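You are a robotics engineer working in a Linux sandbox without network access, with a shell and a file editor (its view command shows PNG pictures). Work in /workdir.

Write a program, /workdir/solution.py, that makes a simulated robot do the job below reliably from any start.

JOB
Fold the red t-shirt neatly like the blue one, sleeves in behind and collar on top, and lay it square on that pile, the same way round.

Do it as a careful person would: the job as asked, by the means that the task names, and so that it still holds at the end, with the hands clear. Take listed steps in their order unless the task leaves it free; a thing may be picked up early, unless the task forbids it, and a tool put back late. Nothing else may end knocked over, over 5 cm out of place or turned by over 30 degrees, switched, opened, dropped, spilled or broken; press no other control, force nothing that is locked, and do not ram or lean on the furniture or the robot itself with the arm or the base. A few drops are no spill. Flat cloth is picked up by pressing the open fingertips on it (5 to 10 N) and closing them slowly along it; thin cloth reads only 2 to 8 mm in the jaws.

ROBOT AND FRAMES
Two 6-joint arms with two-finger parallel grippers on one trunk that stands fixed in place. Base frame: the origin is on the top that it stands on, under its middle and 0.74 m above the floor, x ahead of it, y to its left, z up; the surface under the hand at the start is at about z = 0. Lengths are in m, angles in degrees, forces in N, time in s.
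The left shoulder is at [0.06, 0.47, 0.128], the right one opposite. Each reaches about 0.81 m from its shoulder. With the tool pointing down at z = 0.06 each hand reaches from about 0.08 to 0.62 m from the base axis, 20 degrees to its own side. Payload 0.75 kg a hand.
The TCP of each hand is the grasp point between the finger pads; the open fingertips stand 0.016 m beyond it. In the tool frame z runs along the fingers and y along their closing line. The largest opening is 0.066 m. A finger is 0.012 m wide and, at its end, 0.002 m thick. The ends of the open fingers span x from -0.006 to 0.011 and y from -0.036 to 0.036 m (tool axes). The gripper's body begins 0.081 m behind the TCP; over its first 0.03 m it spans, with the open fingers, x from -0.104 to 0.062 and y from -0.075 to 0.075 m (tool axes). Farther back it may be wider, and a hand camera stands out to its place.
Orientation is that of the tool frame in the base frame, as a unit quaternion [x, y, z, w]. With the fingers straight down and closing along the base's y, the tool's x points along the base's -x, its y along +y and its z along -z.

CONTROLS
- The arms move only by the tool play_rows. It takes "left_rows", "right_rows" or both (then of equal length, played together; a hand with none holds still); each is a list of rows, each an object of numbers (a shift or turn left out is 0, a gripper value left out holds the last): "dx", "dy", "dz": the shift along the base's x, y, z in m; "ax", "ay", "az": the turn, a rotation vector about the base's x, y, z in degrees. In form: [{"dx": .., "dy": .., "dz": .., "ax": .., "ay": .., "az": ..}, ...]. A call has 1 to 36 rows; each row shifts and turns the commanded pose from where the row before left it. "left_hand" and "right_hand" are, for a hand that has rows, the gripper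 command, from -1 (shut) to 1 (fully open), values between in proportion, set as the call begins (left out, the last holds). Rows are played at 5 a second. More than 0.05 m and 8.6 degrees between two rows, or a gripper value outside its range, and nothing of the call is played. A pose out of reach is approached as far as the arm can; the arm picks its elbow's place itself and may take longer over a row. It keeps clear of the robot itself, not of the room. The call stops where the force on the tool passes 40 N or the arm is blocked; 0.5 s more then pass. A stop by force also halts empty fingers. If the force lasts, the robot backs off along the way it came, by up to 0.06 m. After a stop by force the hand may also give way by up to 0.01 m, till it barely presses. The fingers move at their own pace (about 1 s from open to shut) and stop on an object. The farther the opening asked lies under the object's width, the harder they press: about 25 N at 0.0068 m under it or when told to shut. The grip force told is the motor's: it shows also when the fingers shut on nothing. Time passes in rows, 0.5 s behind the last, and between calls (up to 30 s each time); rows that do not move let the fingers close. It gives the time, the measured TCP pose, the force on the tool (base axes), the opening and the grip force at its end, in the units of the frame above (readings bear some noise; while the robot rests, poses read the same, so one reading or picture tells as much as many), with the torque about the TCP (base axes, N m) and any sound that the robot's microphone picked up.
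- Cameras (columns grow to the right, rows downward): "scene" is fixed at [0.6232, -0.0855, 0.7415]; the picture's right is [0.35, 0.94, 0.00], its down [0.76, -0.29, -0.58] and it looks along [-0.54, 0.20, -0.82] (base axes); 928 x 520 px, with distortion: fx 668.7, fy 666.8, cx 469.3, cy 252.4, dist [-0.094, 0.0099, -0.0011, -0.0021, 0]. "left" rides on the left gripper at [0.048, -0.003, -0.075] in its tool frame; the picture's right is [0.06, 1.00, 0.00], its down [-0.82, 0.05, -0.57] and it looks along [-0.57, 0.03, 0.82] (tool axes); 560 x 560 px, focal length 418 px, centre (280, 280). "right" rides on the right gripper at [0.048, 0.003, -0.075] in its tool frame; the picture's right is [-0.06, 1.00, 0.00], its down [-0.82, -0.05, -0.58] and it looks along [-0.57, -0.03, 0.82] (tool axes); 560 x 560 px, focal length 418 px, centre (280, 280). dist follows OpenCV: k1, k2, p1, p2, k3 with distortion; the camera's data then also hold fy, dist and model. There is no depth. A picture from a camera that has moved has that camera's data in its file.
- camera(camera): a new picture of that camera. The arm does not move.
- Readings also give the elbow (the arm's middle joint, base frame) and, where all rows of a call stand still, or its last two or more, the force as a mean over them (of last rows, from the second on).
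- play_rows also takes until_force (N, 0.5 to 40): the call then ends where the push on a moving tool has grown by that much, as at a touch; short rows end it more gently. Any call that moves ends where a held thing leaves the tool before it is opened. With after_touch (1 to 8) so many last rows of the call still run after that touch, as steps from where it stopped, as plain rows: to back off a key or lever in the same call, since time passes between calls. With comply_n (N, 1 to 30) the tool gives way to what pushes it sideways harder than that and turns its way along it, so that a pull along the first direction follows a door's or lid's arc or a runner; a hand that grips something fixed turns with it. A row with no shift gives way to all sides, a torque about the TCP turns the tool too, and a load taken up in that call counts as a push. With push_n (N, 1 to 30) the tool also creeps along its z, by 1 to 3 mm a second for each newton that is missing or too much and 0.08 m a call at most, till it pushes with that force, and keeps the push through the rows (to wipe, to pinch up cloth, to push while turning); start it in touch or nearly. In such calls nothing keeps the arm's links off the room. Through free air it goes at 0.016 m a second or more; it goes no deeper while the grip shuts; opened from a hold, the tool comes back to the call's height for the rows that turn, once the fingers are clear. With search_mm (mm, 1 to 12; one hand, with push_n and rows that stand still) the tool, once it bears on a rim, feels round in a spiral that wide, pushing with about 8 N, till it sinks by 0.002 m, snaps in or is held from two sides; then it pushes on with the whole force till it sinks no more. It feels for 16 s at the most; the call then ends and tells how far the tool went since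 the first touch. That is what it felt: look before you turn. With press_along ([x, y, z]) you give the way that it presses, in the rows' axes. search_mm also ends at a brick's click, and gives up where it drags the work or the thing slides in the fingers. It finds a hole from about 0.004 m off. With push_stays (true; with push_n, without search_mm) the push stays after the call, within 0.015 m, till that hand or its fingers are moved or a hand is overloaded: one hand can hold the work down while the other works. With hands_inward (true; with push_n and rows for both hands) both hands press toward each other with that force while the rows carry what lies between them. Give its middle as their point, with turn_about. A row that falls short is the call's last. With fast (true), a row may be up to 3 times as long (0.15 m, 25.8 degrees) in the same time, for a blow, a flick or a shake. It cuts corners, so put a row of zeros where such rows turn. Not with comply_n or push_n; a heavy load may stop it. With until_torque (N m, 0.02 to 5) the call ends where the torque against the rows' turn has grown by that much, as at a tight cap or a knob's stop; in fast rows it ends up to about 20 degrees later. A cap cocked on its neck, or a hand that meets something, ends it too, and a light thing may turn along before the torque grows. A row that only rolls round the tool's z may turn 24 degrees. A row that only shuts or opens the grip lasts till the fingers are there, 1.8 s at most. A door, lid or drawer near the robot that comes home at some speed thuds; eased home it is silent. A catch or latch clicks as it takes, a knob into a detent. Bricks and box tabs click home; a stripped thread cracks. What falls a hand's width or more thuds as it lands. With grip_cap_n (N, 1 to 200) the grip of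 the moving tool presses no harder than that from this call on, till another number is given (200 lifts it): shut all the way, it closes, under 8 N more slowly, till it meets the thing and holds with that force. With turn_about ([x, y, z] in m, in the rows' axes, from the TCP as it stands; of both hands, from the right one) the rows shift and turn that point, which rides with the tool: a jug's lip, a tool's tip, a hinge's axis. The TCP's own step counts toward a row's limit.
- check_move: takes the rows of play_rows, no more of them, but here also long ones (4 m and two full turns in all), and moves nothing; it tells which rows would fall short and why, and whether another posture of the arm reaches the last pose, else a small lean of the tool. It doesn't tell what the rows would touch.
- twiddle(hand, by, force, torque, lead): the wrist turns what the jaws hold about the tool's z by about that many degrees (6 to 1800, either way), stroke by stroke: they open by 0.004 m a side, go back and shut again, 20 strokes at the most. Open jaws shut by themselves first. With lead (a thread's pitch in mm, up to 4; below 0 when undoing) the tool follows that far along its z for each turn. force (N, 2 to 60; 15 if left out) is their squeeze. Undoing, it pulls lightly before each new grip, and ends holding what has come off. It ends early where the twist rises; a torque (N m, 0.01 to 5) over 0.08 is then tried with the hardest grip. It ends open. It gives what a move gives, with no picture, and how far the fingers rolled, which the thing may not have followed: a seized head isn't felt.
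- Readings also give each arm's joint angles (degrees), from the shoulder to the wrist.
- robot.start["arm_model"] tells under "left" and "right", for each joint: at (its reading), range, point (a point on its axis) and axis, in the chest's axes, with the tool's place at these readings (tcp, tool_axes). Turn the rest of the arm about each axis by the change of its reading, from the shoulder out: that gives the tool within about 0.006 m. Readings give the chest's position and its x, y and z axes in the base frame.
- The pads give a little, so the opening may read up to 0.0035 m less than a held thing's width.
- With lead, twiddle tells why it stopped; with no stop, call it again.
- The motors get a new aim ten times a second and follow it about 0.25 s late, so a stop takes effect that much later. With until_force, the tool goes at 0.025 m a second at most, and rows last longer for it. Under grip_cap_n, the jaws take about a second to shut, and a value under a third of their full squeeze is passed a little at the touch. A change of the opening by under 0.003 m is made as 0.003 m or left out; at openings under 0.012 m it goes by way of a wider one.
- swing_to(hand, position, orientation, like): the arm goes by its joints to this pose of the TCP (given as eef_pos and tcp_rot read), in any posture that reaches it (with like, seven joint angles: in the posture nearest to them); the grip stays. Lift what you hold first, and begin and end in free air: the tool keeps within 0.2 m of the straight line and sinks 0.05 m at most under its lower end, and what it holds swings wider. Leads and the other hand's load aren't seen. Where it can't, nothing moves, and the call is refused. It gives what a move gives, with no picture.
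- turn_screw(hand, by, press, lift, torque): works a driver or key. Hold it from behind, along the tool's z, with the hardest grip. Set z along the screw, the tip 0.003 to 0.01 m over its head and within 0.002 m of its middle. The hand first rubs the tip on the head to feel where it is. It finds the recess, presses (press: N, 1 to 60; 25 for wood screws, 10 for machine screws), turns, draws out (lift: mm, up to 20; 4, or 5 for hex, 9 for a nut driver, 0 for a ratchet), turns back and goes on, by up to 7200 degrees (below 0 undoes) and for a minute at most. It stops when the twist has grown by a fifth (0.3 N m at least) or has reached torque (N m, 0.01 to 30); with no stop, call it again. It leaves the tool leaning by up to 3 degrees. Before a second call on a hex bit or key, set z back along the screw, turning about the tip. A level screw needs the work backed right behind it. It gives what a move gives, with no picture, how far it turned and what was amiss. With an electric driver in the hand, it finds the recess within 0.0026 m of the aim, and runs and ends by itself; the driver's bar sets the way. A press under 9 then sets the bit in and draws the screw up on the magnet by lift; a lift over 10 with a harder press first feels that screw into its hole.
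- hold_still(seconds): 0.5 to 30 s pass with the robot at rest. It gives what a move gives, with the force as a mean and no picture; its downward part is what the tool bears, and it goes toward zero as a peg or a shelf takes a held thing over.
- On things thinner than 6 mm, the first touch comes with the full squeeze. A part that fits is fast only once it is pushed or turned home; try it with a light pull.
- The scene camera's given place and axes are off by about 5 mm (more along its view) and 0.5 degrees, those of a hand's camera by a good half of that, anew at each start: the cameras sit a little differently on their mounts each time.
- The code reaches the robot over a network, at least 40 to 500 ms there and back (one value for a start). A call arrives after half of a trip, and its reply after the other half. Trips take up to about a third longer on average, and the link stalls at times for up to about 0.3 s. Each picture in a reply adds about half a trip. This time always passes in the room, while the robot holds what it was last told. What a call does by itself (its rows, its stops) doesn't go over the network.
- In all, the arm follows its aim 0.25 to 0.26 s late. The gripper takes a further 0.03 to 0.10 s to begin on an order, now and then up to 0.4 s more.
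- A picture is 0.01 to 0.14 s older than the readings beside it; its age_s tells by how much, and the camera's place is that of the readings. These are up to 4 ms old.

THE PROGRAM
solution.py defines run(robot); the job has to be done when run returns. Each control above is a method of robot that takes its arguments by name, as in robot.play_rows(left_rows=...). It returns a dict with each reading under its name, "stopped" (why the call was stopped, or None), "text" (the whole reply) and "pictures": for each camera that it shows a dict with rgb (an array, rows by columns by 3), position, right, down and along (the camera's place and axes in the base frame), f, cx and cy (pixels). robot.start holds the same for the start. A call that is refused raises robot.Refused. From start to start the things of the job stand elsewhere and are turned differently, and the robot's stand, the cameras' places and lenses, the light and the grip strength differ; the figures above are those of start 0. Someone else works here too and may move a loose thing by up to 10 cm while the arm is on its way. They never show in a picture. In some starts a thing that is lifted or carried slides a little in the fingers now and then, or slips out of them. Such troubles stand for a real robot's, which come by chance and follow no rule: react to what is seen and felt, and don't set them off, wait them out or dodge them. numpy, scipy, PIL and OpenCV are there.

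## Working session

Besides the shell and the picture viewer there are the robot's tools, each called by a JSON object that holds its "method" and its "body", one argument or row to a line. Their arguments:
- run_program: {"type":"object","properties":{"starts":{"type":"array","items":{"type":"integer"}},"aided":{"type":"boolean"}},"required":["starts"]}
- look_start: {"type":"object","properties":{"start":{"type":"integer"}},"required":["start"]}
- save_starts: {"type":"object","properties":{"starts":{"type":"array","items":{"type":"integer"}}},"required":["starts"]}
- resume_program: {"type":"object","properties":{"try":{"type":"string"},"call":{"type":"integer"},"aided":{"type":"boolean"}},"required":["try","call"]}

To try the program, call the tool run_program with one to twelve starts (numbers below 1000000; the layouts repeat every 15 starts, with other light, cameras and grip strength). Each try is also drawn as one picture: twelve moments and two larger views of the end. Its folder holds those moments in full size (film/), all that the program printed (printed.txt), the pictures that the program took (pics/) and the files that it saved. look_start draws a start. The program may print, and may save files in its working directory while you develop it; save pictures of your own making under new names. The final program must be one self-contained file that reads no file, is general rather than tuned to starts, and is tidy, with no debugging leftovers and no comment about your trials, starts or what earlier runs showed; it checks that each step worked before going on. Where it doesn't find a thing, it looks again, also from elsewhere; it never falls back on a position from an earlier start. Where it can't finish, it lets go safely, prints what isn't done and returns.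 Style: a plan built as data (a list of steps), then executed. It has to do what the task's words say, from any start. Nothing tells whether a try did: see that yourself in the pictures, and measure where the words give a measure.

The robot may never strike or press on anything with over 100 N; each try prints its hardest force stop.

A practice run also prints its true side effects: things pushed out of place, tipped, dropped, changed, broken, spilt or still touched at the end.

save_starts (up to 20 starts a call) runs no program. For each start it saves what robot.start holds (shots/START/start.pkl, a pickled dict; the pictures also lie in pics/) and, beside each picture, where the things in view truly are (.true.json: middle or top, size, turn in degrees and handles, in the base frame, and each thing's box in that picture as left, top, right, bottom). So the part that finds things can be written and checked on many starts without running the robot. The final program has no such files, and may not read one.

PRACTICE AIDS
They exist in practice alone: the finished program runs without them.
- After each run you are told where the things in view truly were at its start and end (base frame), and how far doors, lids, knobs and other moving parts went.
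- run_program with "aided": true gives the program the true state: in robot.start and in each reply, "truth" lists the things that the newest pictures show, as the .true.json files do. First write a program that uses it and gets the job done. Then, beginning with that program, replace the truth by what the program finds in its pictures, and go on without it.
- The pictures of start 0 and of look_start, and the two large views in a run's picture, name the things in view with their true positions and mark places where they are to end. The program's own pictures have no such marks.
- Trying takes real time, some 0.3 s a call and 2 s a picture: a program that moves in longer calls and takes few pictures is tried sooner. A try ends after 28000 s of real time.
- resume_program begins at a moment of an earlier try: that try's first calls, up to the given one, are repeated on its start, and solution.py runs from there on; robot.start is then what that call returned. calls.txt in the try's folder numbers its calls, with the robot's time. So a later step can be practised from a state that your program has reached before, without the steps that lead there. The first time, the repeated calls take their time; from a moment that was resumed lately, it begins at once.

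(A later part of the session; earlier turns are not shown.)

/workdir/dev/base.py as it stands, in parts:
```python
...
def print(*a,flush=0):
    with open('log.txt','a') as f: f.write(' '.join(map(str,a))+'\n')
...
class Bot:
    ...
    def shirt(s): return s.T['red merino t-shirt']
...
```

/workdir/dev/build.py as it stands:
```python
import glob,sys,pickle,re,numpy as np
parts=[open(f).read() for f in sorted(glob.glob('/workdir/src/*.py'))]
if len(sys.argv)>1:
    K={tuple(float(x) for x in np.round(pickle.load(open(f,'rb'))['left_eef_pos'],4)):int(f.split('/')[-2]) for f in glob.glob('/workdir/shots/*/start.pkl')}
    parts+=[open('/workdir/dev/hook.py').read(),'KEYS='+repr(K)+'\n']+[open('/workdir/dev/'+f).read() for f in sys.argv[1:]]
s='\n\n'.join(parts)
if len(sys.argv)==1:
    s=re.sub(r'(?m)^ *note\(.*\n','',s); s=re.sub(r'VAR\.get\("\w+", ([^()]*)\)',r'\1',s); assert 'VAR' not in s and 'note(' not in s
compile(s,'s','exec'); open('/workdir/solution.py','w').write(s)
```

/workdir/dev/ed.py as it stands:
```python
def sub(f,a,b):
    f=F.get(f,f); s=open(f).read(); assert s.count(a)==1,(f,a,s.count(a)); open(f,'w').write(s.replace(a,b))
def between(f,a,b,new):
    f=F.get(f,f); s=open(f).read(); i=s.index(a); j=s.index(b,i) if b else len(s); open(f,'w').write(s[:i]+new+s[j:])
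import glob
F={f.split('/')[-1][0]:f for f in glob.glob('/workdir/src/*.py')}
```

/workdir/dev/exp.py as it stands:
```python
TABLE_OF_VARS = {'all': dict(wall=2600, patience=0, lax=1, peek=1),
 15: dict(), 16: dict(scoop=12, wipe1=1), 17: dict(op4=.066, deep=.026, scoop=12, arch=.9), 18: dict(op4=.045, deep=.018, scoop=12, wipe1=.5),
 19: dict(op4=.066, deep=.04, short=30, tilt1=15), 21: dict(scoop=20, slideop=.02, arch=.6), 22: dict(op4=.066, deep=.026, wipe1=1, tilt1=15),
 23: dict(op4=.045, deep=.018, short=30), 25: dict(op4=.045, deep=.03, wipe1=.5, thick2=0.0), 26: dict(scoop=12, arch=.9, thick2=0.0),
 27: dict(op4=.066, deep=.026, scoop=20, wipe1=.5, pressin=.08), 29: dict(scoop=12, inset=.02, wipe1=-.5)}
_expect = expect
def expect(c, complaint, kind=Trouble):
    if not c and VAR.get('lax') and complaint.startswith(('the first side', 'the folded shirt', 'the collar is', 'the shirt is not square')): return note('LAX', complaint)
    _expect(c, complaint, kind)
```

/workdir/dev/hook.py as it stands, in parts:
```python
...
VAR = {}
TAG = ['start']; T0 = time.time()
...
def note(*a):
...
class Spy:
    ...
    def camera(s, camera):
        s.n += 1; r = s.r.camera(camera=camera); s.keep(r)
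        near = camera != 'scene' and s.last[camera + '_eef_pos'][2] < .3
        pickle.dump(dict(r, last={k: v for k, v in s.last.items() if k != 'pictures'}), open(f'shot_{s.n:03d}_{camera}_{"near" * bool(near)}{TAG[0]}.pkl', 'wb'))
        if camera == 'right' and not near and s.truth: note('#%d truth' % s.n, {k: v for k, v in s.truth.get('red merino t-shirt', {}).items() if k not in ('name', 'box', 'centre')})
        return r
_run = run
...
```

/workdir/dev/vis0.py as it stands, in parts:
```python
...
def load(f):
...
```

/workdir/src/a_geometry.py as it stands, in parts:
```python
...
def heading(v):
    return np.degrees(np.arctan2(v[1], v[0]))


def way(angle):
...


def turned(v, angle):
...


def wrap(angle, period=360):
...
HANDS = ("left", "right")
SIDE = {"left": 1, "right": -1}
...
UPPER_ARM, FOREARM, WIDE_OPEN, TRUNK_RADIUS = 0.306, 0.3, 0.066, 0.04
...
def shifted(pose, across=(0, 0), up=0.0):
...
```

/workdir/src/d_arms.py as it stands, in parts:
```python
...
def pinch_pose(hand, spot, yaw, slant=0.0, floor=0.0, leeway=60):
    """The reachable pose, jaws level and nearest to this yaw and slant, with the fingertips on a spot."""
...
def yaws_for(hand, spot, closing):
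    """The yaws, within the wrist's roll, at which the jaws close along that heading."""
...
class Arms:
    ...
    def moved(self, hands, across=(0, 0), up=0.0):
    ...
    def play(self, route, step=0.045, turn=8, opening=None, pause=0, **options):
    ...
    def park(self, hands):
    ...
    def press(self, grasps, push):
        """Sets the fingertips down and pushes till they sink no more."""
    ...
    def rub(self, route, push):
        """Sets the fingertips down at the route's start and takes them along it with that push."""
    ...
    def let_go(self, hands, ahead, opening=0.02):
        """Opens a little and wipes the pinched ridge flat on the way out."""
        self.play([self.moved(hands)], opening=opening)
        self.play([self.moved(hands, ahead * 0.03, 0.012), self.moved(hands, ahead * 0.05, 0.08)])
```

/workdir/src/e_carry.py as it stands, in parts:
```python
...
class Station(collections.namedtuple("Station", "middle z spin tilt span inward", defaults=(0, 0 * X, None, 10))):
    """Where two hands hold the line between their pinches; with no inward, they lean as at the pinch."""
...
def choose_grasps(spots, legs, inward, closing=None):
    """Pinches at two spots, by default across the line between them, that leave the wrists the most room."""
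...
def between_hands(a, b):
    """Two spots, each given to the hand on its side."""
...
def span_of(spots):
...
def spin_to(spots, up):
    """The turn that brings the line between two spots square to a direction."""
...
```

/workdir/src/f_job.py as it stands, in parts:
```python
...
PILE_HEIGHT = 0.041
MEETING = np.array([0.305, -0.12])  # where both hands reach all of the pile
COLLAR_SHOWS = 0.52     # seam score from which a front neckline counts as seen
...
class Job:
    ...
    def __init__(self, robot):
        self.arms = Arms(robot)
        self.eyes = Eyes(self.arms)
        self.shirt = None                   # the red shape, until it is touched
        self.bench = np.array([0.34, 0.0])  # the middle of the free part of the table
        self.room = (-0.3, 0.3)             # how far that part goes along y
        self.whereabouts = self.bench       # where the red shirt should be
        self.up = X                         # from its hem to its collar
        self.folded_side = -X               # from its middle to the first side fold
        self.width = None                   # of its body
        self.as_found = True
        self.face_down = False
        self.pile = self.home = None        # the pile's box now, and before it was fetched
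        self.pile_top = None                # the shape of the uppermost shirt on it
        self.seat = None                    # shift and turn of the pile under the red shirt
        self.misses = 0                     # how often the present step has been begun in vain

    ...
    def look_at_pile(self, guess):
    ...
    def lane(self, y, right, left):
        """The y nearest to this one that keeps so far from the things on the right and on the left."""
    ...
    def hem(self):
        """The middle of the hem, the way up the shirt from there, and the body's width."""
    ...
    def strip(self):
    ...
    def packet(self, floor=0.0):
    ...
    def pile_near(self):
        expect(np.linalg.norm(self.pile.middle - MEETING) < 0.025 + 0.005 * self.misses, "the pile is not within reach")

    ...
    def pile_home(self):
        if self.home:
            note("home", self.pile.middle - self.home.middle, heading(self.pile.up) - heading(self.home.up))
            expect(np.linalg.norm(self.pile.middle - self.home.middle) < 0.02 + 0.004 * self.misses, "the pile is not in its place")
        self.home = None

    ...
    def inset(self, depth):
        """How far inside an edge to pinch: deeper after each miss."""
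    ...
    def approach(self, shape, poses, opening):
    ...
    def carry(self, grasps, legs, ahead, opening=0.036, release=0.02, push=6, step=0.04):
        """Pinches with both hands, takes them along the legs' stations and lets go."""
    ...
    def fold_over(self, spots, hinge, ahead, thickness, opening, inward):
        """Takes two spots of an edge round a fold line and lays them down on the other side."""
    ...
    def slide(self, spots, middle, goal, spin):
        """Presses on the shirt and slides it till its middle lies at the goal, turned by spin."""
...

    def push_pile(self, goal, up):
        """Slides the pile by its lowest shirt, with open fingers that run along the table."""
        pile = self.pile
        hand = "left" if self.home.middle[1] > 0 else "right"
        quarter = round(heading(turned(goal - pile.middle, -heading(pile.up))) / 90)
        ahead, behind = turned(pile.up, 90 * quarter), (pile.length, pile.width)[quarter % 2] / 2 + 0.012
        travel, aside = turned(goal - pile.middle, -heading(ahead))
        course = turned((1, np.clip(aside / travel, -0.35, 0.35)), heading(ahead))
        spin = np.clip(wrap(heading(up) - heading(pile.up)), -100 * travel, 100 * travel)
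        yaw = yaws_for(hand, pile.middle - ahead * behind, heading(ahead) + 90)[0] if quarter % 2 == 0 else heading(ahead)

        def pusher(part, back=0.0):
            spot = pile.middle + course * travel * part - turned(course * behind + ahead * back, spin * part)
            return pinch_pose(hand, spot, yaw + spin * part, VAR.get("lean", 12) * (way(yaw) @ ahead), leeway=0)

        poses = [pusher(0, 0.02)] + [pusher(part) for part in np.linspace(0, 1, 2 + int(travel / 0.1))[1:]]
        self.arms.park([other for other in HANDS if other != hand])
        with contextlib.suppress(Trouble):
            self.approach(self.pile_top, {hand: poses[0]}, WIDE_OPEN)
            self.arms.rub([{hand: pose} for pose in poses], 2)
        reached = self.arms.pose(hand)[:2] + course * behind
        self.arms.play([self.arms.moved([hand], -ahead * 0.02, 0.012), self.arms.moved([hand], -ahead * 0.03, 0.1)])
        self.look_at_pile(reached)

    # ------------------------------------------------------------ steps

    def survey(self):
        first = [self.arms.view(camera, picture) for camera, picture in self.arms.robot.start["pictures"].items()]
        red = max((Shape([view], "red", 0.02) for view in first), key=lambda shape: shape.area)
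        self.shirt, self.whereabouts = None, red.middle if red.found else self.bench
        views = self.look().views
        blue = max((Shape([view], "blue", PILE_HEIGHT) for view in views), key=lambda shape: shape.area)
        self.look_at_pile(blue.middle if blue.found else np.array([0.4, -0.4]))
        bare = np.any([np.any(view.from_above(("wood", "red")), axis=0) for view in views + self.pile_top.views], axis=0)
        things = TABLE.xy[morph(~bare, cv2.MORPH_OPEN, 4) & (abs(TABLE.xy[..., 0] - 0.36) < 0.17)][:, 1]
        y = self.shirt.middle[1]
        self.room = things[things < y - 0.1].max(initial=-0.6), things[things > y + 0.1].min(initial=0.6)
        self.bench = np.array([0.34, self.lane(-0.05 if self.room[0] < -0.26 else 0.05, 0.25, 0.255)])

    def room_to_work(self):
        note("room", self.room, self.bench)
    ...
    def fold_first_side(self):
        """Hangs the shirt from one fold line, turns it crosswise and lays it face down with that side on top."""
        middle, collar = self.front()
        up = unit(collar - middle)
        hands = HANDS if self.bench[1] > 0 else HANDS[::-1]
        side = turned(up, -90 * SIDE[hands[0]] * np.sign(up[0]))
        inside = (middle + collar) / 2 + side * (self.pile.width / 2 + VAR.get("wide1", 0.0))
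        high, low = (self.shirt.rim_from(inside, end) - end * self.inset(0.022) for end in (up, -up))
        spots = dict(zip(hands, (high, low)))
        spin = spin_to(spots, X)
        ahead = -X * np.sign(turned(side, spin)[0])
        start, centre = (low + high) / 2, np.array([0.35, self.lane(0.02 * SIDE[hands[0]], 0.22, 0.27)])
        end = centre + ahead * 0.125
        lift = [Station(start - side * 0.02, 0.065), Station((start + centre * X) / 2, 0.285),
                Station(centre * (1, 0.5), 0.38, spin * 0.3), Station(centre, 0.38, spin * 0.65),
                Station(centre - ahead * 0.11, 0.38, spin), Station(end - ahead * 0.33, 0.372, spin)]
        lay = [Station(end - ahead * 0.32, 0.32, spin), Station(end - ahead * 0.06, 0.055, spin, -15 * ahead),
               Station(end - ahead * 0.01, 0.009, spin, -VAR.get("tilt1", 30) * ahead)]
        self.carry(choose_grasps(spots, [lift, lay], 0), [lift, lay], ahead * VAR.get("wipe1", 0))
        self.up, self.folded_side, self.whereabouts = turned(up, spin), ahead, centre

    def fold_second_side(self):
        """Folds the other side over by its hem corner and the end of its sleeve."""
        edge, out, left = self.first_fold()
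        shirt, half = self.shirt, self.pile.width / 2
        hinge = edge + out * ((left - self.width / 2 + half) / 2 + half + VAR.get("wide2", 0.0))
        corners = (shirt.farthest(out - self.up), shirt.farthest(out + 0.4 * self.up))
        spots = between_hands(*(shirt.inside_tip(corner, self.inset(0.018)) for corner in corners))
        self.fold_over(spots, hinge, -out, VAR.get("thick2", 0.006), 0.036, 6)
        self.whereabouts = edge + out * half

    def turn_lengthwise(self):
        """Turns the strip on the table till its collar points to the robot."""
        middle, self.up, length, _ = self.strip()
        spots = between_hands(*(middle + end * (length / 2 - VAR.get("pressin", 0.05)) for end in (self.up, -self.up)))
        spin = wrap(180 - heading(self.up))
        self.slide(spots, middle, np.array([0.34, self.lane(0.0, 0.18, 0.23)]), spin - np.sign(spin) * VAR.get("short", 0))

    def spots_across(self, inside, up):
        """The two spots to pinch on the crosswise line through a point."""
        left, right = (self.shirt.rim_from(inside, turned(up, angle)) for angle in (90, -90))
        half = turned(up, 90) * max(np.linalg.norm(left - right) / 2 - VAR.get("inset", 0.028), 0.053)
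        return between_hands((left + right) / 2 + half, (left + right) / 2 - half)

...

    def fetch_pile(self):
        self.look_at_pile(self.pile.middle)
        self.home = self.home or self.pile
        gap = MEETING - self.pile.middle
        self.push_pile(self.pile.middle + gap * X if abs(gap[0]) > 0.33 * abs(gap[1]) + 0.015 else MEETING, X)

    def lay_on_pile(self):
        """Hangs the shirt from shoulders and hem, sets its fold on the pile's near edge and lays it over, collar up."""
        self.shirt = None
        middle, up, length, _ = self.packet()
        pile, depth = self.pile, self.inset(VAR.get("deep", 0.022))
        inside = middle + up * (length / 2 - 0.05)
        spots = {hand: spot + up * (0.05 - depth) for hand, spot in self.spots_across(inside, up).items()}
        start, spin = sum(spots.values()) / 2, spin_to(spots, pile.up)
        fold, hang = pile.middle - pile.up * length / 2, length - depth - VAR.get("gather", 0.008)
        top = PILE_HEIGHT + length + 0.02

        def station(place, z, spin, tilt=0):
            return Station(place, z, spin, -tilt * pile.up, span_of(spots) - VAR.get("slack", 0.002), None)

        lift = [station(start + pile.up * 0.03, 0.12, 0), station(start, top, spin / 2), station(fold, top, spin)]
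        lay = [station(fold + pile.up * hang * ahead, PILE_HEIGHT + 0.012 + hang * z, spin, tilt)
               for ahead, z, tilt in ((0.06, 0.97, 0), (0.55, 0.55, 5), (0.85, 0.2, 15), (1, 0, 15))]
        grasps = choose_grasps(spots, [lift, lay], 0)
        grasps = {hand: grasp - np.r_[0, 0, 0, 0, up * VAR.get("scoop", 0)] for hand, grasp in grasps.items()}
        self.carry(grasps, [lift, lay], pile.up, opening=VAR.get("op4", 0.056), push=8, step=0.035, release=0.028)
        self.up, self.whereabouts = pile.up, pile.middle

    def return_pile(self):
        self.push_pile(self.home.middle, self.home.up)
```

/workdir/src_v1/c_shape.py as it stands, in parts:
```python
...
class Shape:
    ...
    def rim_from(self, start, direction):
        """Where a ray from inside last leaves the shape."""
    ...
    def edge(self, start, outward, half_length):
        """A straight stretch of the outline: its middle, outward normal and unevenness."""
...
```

View /workdir/pics/m.png

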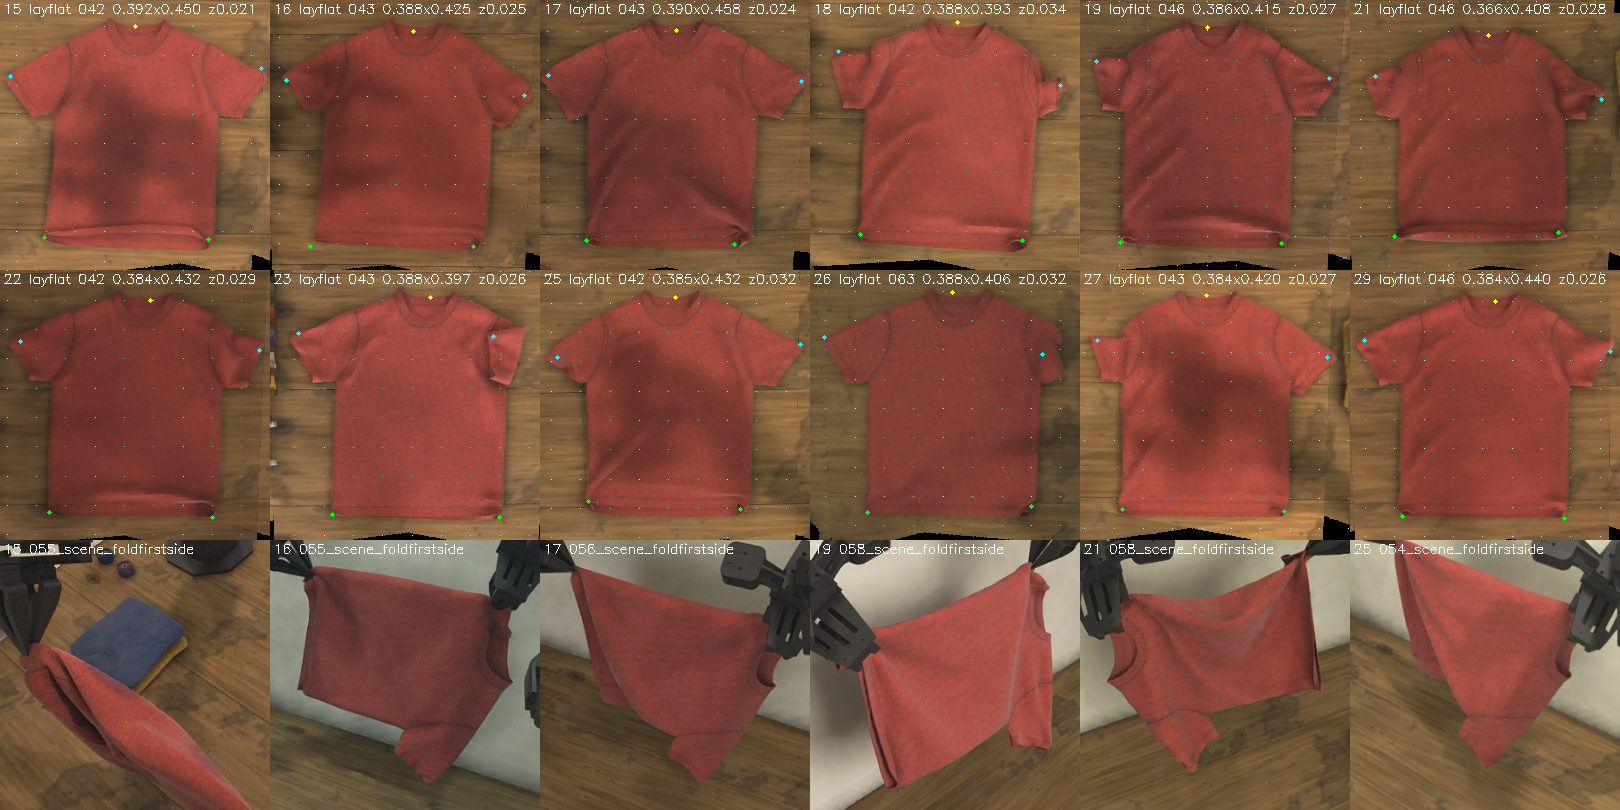

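```bash
cd /workdir; cp -r src src_v2; grep -h "stopp\|force" runs/012_start21/log.txt | cut -c1-300 | head -4; grep -B3 -h "F \[[^]]*\] w[0-9.]* [a-z][a-z]" runs/012_start21/log.txt | cut -c1-260 | head -12
python3 - <<'E'
exec(open('dev/ed.py').read())
between('j' if 0 else 'f','    def spots_across','    def fetch_pile','''    def spots_at_end(self, box, end, depth, inset):
        """Two spots so deep inside one end of the folded shirt and so far from its sides."""
        inside = box.middle + end * (box.length / 2 - 0.055)
        left, right = (self.shirt.rim_from(inside, turned(end, angle)) for angle in (90, -90))
        half = turned(end, 90) * max(np.linalg.norm(left - right) / 2 - inset, 0.056)
        pair = [(left + right) / 2 + side for side in (half, -half)]
        out = np.mean([(self.shirt.rim_from(spot, end) - spot) @ end for spot in pair]) - self.inset(depth)
        return between_hands(*(spot + end * out for spot in pair))

    def fold_across(self):
        """Folds the shoulders over on to the hem."""
        middle, down, length, _ = box = self.strip()
        spots = self.spots_at_end(box, down, VAR.get("deep3", 0.016), VAR.get("inset3", 0.018))
        hinge = (self.shirt.edge(middle, -down, 0.06)[0] + middle + down * length / 2) / 2 + down * VAR.get("hinge", 0.002)
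        self.fold_over(spots, hinge, -down, 0.012, VAR.get("op3", 0.044), 0)
        self.up, self.whereabouts = -down, hinge - down * self.pile.length / 2

    def slide_aside(self):
        """Slides the folded shirt beyond the place where the pile is to stand."""
        middle, self.up, length, _ = self.packet()
        goal = np.array([MEETING[0] + self.pile.length / 2 + 0.045 + length / 2, self.lane(-0.07, 0.16, 0.24)])
        self.slide({"left" if goal[1] > 0 else "right": middle + X * 0.025}, middle, goal, -heading(self.up))

''')
between('f','    def lay_on_pile','    def return_pile','''    def lay_on_pile(self):
        """Lifts the folded edge and draws the shirt up on to the pile by it."""
        self.shirt = None
        box, pile = self.packet(), self.pile
        spots = self.spots_at_end(box, -box.up, VAR.get("deep", 0.011), VAR.get("inset", 0.024))
        start, spin = sum(spots.values()) / 2, spin_to(spots, pile.up)
        end = pile.middle - pile.up * (box.length / 2 - VAR.get("gather", 0.02))

        def station(place, z, spin, tilt):
            return Station(place, PILE_HEIGHT + z, spin, tilt * pile.up, span_of(spots) - VAR.get("slack", 0.002), None)

        high = VAR.get("high", 0.06)
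        lift = [station(start - pile.up * 0.015, 0.02, 0, 5), station(0.6 * start + 0.4 * end, high, spin, 20)]
        lay = [station(end + pile.up * high, high, spin, 20), station(end, 0.015, spin, 20)]
        self.carry(choose_grasps(spots, [lift, lay], 0), [lift, lay], -pile.up, VAR.get("op4", 0.04), push=8, step=0.02, release=0.025)
        self.up, self.whereabouts = pile.up, pile.middle

''')
sub('f','''ahead * VAR.get("wipe1", 0))''','''ahead * 0.7, VAR.get("op1", 0.05))''')
sub('f','end * self.inset(0.022) for end','end * self.inset(VAR.get("in1", 0.026)) for end')
sub('f','VAR.get("wide2", 0.0)','VAR.get("wide2", 0.008)')
sub('f','np.array([0.34, self.lane(0.0, 0.18, 0.23)])','np.array([0.325, self.lane(0.0, 0.18, 0.23)])')
sub('f','MEETING = np.array([0.305, -0.12])','MEETING = np.array([0.3, -0.1])')
sub('d','''self.moved(hands, ahead * 0.03, 0.012), self.moved(hands, ahead * 0.05, 0.08)])''','''self.moved(hands, ahead * VAR.get("wipe", 0.03), VAR.get("wipeup", 0.012)), self.moved(hands, ahead * 0.05, 0.08)], step=VAR.get("wipestep", 0.045))''')
sub('dev/hook.py','''if k not in ('name', 'box', 'centre')})''','''if k not in ('name', 'box', 'centre')})
        if camera == 'right' and not near and s.truth and 'pile' in TAG[0]: note('slabs', [(np.array(t['centre'][:2]), t.get('turn')) for n, t in s.truth.items() if n.startswith('folded')])''')
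E
python3 -c "
import json;print([t for t in json.load(open('/workdir/shots/18/pics/000_scene.true.json')) if 'blue t' in t['name']])" 2>&1 | tail -1 | cut -c1-600; ls shots/18/pics
```

```text
[1539] returnpile #207 t340 r [ 0.238 -0.27   0.003] [ 2 10  0] e [-42  -1  -3] F [1 0 2] w66.0 stopped in row 4 (right hand): the force on the tool passed its limit at 46 N (the readings are from after the stop); the commanded pose is now the measured one
[1565] returnpile #221 t365 r [ 0.242 -0.27   0.003] [ 2  9 -1] e [-37  -1  -5] F [0 0 4] w66.0 stopped in row 4 (right hand): the force on the tool passed its limit at 49 N (the readings are from after the stop); the commanded pose is now the measured one
[1535] returnpile #204 t336 r [ 0.23  -0.266  0.011] [ 3 12  1] e [-3  1  1] F [0 1 3] w66.0 
[1536] returnpile #205 t338 r [ 0.23  -0.266  0.008] [ 3 12  1] e [ 0  0 -3] F [0 2 1] w66.0 
[1537] returnpile #206 t339 r [ 0.23  -0.266  0.006] [ 3 12  1] e [ 0  0 -2] F [0 1 2] w66.0 
[1539] returnpile #207 t340 r [ 0.238 -0.27   0.003] [ 2 10  0] e [-42  -1  -3] F [1 0 2] w66.0 stopped in row 4 (right hand): the force on the tool passed its limit at 46 N (the readings are from after the stop); the commanded pose is now the measured one
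--
[1561] returnpile #218 t361 r [ 0.231 -0.268  0.06 ] [ 3 12  0] e [-2 -1  0] F [1 1 2] w66.0 
[1562] returnpile #219 t362 r [ 0.234 -0.265  0.01 ] [ 3 12  1] e [1 2 0] F [1 0 2] w66.0 
[1563] returnpile #220 t364 r [ 0.235 -0.266  0.008] [ 3 13  1] e [ 0  0 -2] F [ 0 -1  2] w66.0 
[1565] returnpile #221 t365 r [ 0.242 -0.27   0.003] [ 2  9 -1] e [-37  -1  -5] F [0 0 4] w66.0 stopped in row 4 (right hand): the force on the tool passed its limit at 49 N (the readings are from after the stop); the commanded pose is now the measured one
TypeError: string indices must be integers, not 'str'
000_left.json
000_left.png
000_left.true.json
000_right.json
000_right.png
000_right.true.json
000_scene.json
000_scene.png
000_scene.true.json
```

```bash
cd /workdir; for s in 15 16 17 18 21 22 23 25 26 27 29; do echo "$s: $(grep -E "(fetchpile|returnpile) pile" runs/012_start$s/log.txt | sed -E 's/.*(fetch|return)pile pile //; s/ +/ /g; s/0\././g' | awk '{print}' | cut -d']' -f1,2 | tr -d '([' | tr '\n' '|')"; done; python3 -c "
import json;d=json.load(open('/workdir/shots/18/pics/000_scene.true.json'));print(str(d)[:100]);print([t for v in d.values() if isinstance(v,list) for t in v if 'blue t' in t['name']])"
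```

```text
15:  .383 -.389] 1. .017| .313 -.138] .996 .087| .315 -.137] .996 .087| .315 -.137] .996 .087| .38 -.399]  .998 -.06 |
16:  .332 -.533] 1. .017| .305 -.128] 1. .| .314 -.536] .998 .066|
17:  .383 -.538] 1. .017| .311 -.122] .999 .044| .392 -.548]  1. -.002|
18:  .379 -.582] 1. .017| .303 -.119] .994 .113| .379 -.591] .997 .08 |
21:  .389 -.285] 1. .026| .308 -.287] .998 .07 | .308 -.287] .998 .07 | .306 -.121] .998 .07 | .361 -.281] .999 .036| .362 -.281] .999 .036| .361 -.282] .999 .036|
22:  .385 -.577] 1. .017| .334 -.12 ]  .998 -.07 | .334 -.119]  .998 -.07 | .3 -.112]  .995 -.096| .358 -.592]  .998 -.065| .397 -.594]  1. -.018|
23:  .383 -.536] .999 .044| .31 -.123] 1. .| .375 -.54 ]  .999 -.032|
25:  .381 -.43 ] 1. .| .317 -.123] 1. .017| .317 -.121] 1. .017| .318 -.12 ] 1. .001| .374 -.436] .999 .051|
26:  .384 -.192] 1. .017| .303 -.203] .988 .156| .302 -.202] .99 .139| .292 -.133] .978 .208| .36 -.117] .951 .311| .392 -.198] .964 .265|
27:  .383 -.381] 1. .| .323 -.126] 1. .| .374 -.383]  .991 -.133|
29:  .384 -.482] .999 .044| .314 -.12 ] 1. .| .374 -.479] 1. .|
{'time_s': 0.0, 'things': [{'name': 'red merino t-shirt', 'centre': [0.357, -0.229, 0.023], 'corners
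[{'name': 'folded blue t-shirt', 'centre': [0.385, -0.584, 0.03], 'size': [0.18, 0.199, 0.02], 'yaw': -89.0, 'tilt': 0, 'foot_top_z': [0.02, 0.041], 'box': [735, 336, 872, 419]}]
```

```bash
cd /workdir; python3 - <<'E'
exec(open('dev/ed.py').read())
sub('dev/hook.py',"t.get('turn')","t.get('yaw')")
between('f','    def push_pile','    # ------------------------------------------------------------ steps','''    def push_pile(self, goal, up):
        """Slides the pile by its lowest shirt toward a goal, as far as one hand can with its fingertips leading."""
        pile = self.pile
        quarter = round(heading(turned(goal - pile.middle, -heading(pile.up))) / 90)
        ahead, behind = turned(pile.up, 90 * quarter), (pile.length, pile.width)[quarter % 2] / 2 + 0.014
        travel, aside = turned(goal - pile.middle, -heading(ahead))
        course = turned((1, np.clip(1.15 * aside / travel, -0.4, 0.4)), heading(ahead))
        spin = np.clip(wrap(heading(up) - heading(pile.up)), -100 * travel, 100 * travel)

        def stroke(hand):
            yaw = heading(ahead) if quarter % 2 else yaws_for(hand, pile.middle - ahead * behind, heading(ahead) + 90)[0]
            with contextlib.suppress(Trouble):
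                for part in np.linspace(0, 1, 2 + int(travel / 0.07)):
                    spot = pile.middle + course * travel * part - turned(course * behind + ahead * 0.02 * (part == 0), spin * part)
                    pose = pinch_pose(hand, spot, yaw + spin * part, 12 * (way(yaw) @ ahead), leeway=0)
                    expect(pose[4:] @ ahead > -4, "the fingertips would not lead")
                    yield {hand: pose}

        route = max((list(stroke(hand)) for hand in sorted(HANDS, key=lambda hand: -SIDE[hand] * goal[1])), key=len)
        expect(len(route) > 1, "no hand gets behind the pile")
        hands = list(route[0])
        self.arms.park([hand for hand in HANDS if hand not in hands])
        with contextlib.suppress(Trouble):
            self.approach(self.pile_top, route[0], WIDE_OPEN)
            if VAR.get("float", 0):
                self.arms.press(route[0], 2)
                self.arms.play([self.arms.moved(hands, up=VAR.get("float", 0))])
                z = self.arms.pose(*hands)[2]
                for poses in route[1:]:
                    self.arms.play([{hand: shifted(pose, up=z) for hand, pose in poses.items()}], step=0.012)
            else:
                self.arms.rub(route, 2)
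        reached = self.arms.pose(*hands)[:2] + course * behind
        self.arms.play([self.arms.moved(hands, -ahead * 0.02, 0.012), self.arms.moved(hands, -ahead * 0.03, 0.1)])
        self.look_at_pile(reached)

''')
sub('f','MEETING = np.array([0.3, -0.1])  # where both hands reach all of the pile\n','')
sub('f','''        self.room = (-0.3, 0.3) ''','''        self.meeting = None                 # the place there to which the pile is fetched
        self.room = (-0.3, 0.3) ''')
sub('f','''0.25, 0.255)])
''','''0.25, 0.255)])
        self.meeting = np.array([0.295, self.lane(np.sign(self.pile.middle[1]) * 0.1, 0.18, 0.24)])
''')
sub('f','''goal = np.array([MEETING[0] + self.pile.length / 2 + 0.045 + length / 2, self.lane(-0.07, 0.16, 0.24)])''','''goal = self.meeting + X * (self.pile.length / 2 + 0.05 + length / 2)''')
between('f','        gap = MEETING - self','    def lay_on_pile','''        self.push_pile(self.meeting, X)

''')
sub('f','''np.linalg.norm(self.pile.middle - MEETING) < 0.025 + 0.005 * self.misses''','''all(abs(self.pile.middle - self.meeting) < (0.028, 0.04))''')
sub('f','MEETING[0]','self.meeting[0]')
sub('f','< 0.02 + 0.004 * self.misses','< 0.016 + 0.003 * self.misses')
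s=open('dev/exp.py').read(); i=s.index('_expect = expect')
open('dev/exp.py','w').write('''TABLE_OF_VARS = {'all': dict(wall=2600, patience=0, lax=1, peek=1),
 15: dict(), 16: dict(high=.03, float=.006, op1=.056), 17: dict(high=.1, deep3=.024, op3=.052, float=.006), 18: dict(wipe=.04, wipeup=.004, wipestep=.02, op1=.044),
 19: dict(high=.03, deep3=.012, op3=.038, op1=.056, in1=.034, float=.008), 21: dict(high=.1, inset3=.028, float=.006, op4=.05, deep=.016, gather=.026),
 22: dict(deep3=.024, op3=.052, inset3=.028, wipe=.04, wipeup=.004, wipestep=.02, float=.008),
 23: dict(high=.03, op4=.05, deep=.016, gather=.026, op1=.044, in1=.034), 25: dict(deep3=.012, op3=.038, inset=.016, float=.006), 26: dict(inset=.016, arch=.9, float=.006),
 27: dict(high=.1, arch=.9, wipe=.04, wipeup=.004, wipestep=.02), 29: dict(deep3=.008, op3=.05, high=.045, op1=.056)}
'''+s[i:])
E
python3 dev/build.py exp.py && python3 dev/fake.py 15 16 17 18 19 21 22 23 25 26 27 29 2>&1 | cut -c1-230
```

```text
start 15
start 16
start 17
start 18
start 19
start 21
start 22
start 23
start 25
start 26
start 27
start 29
```

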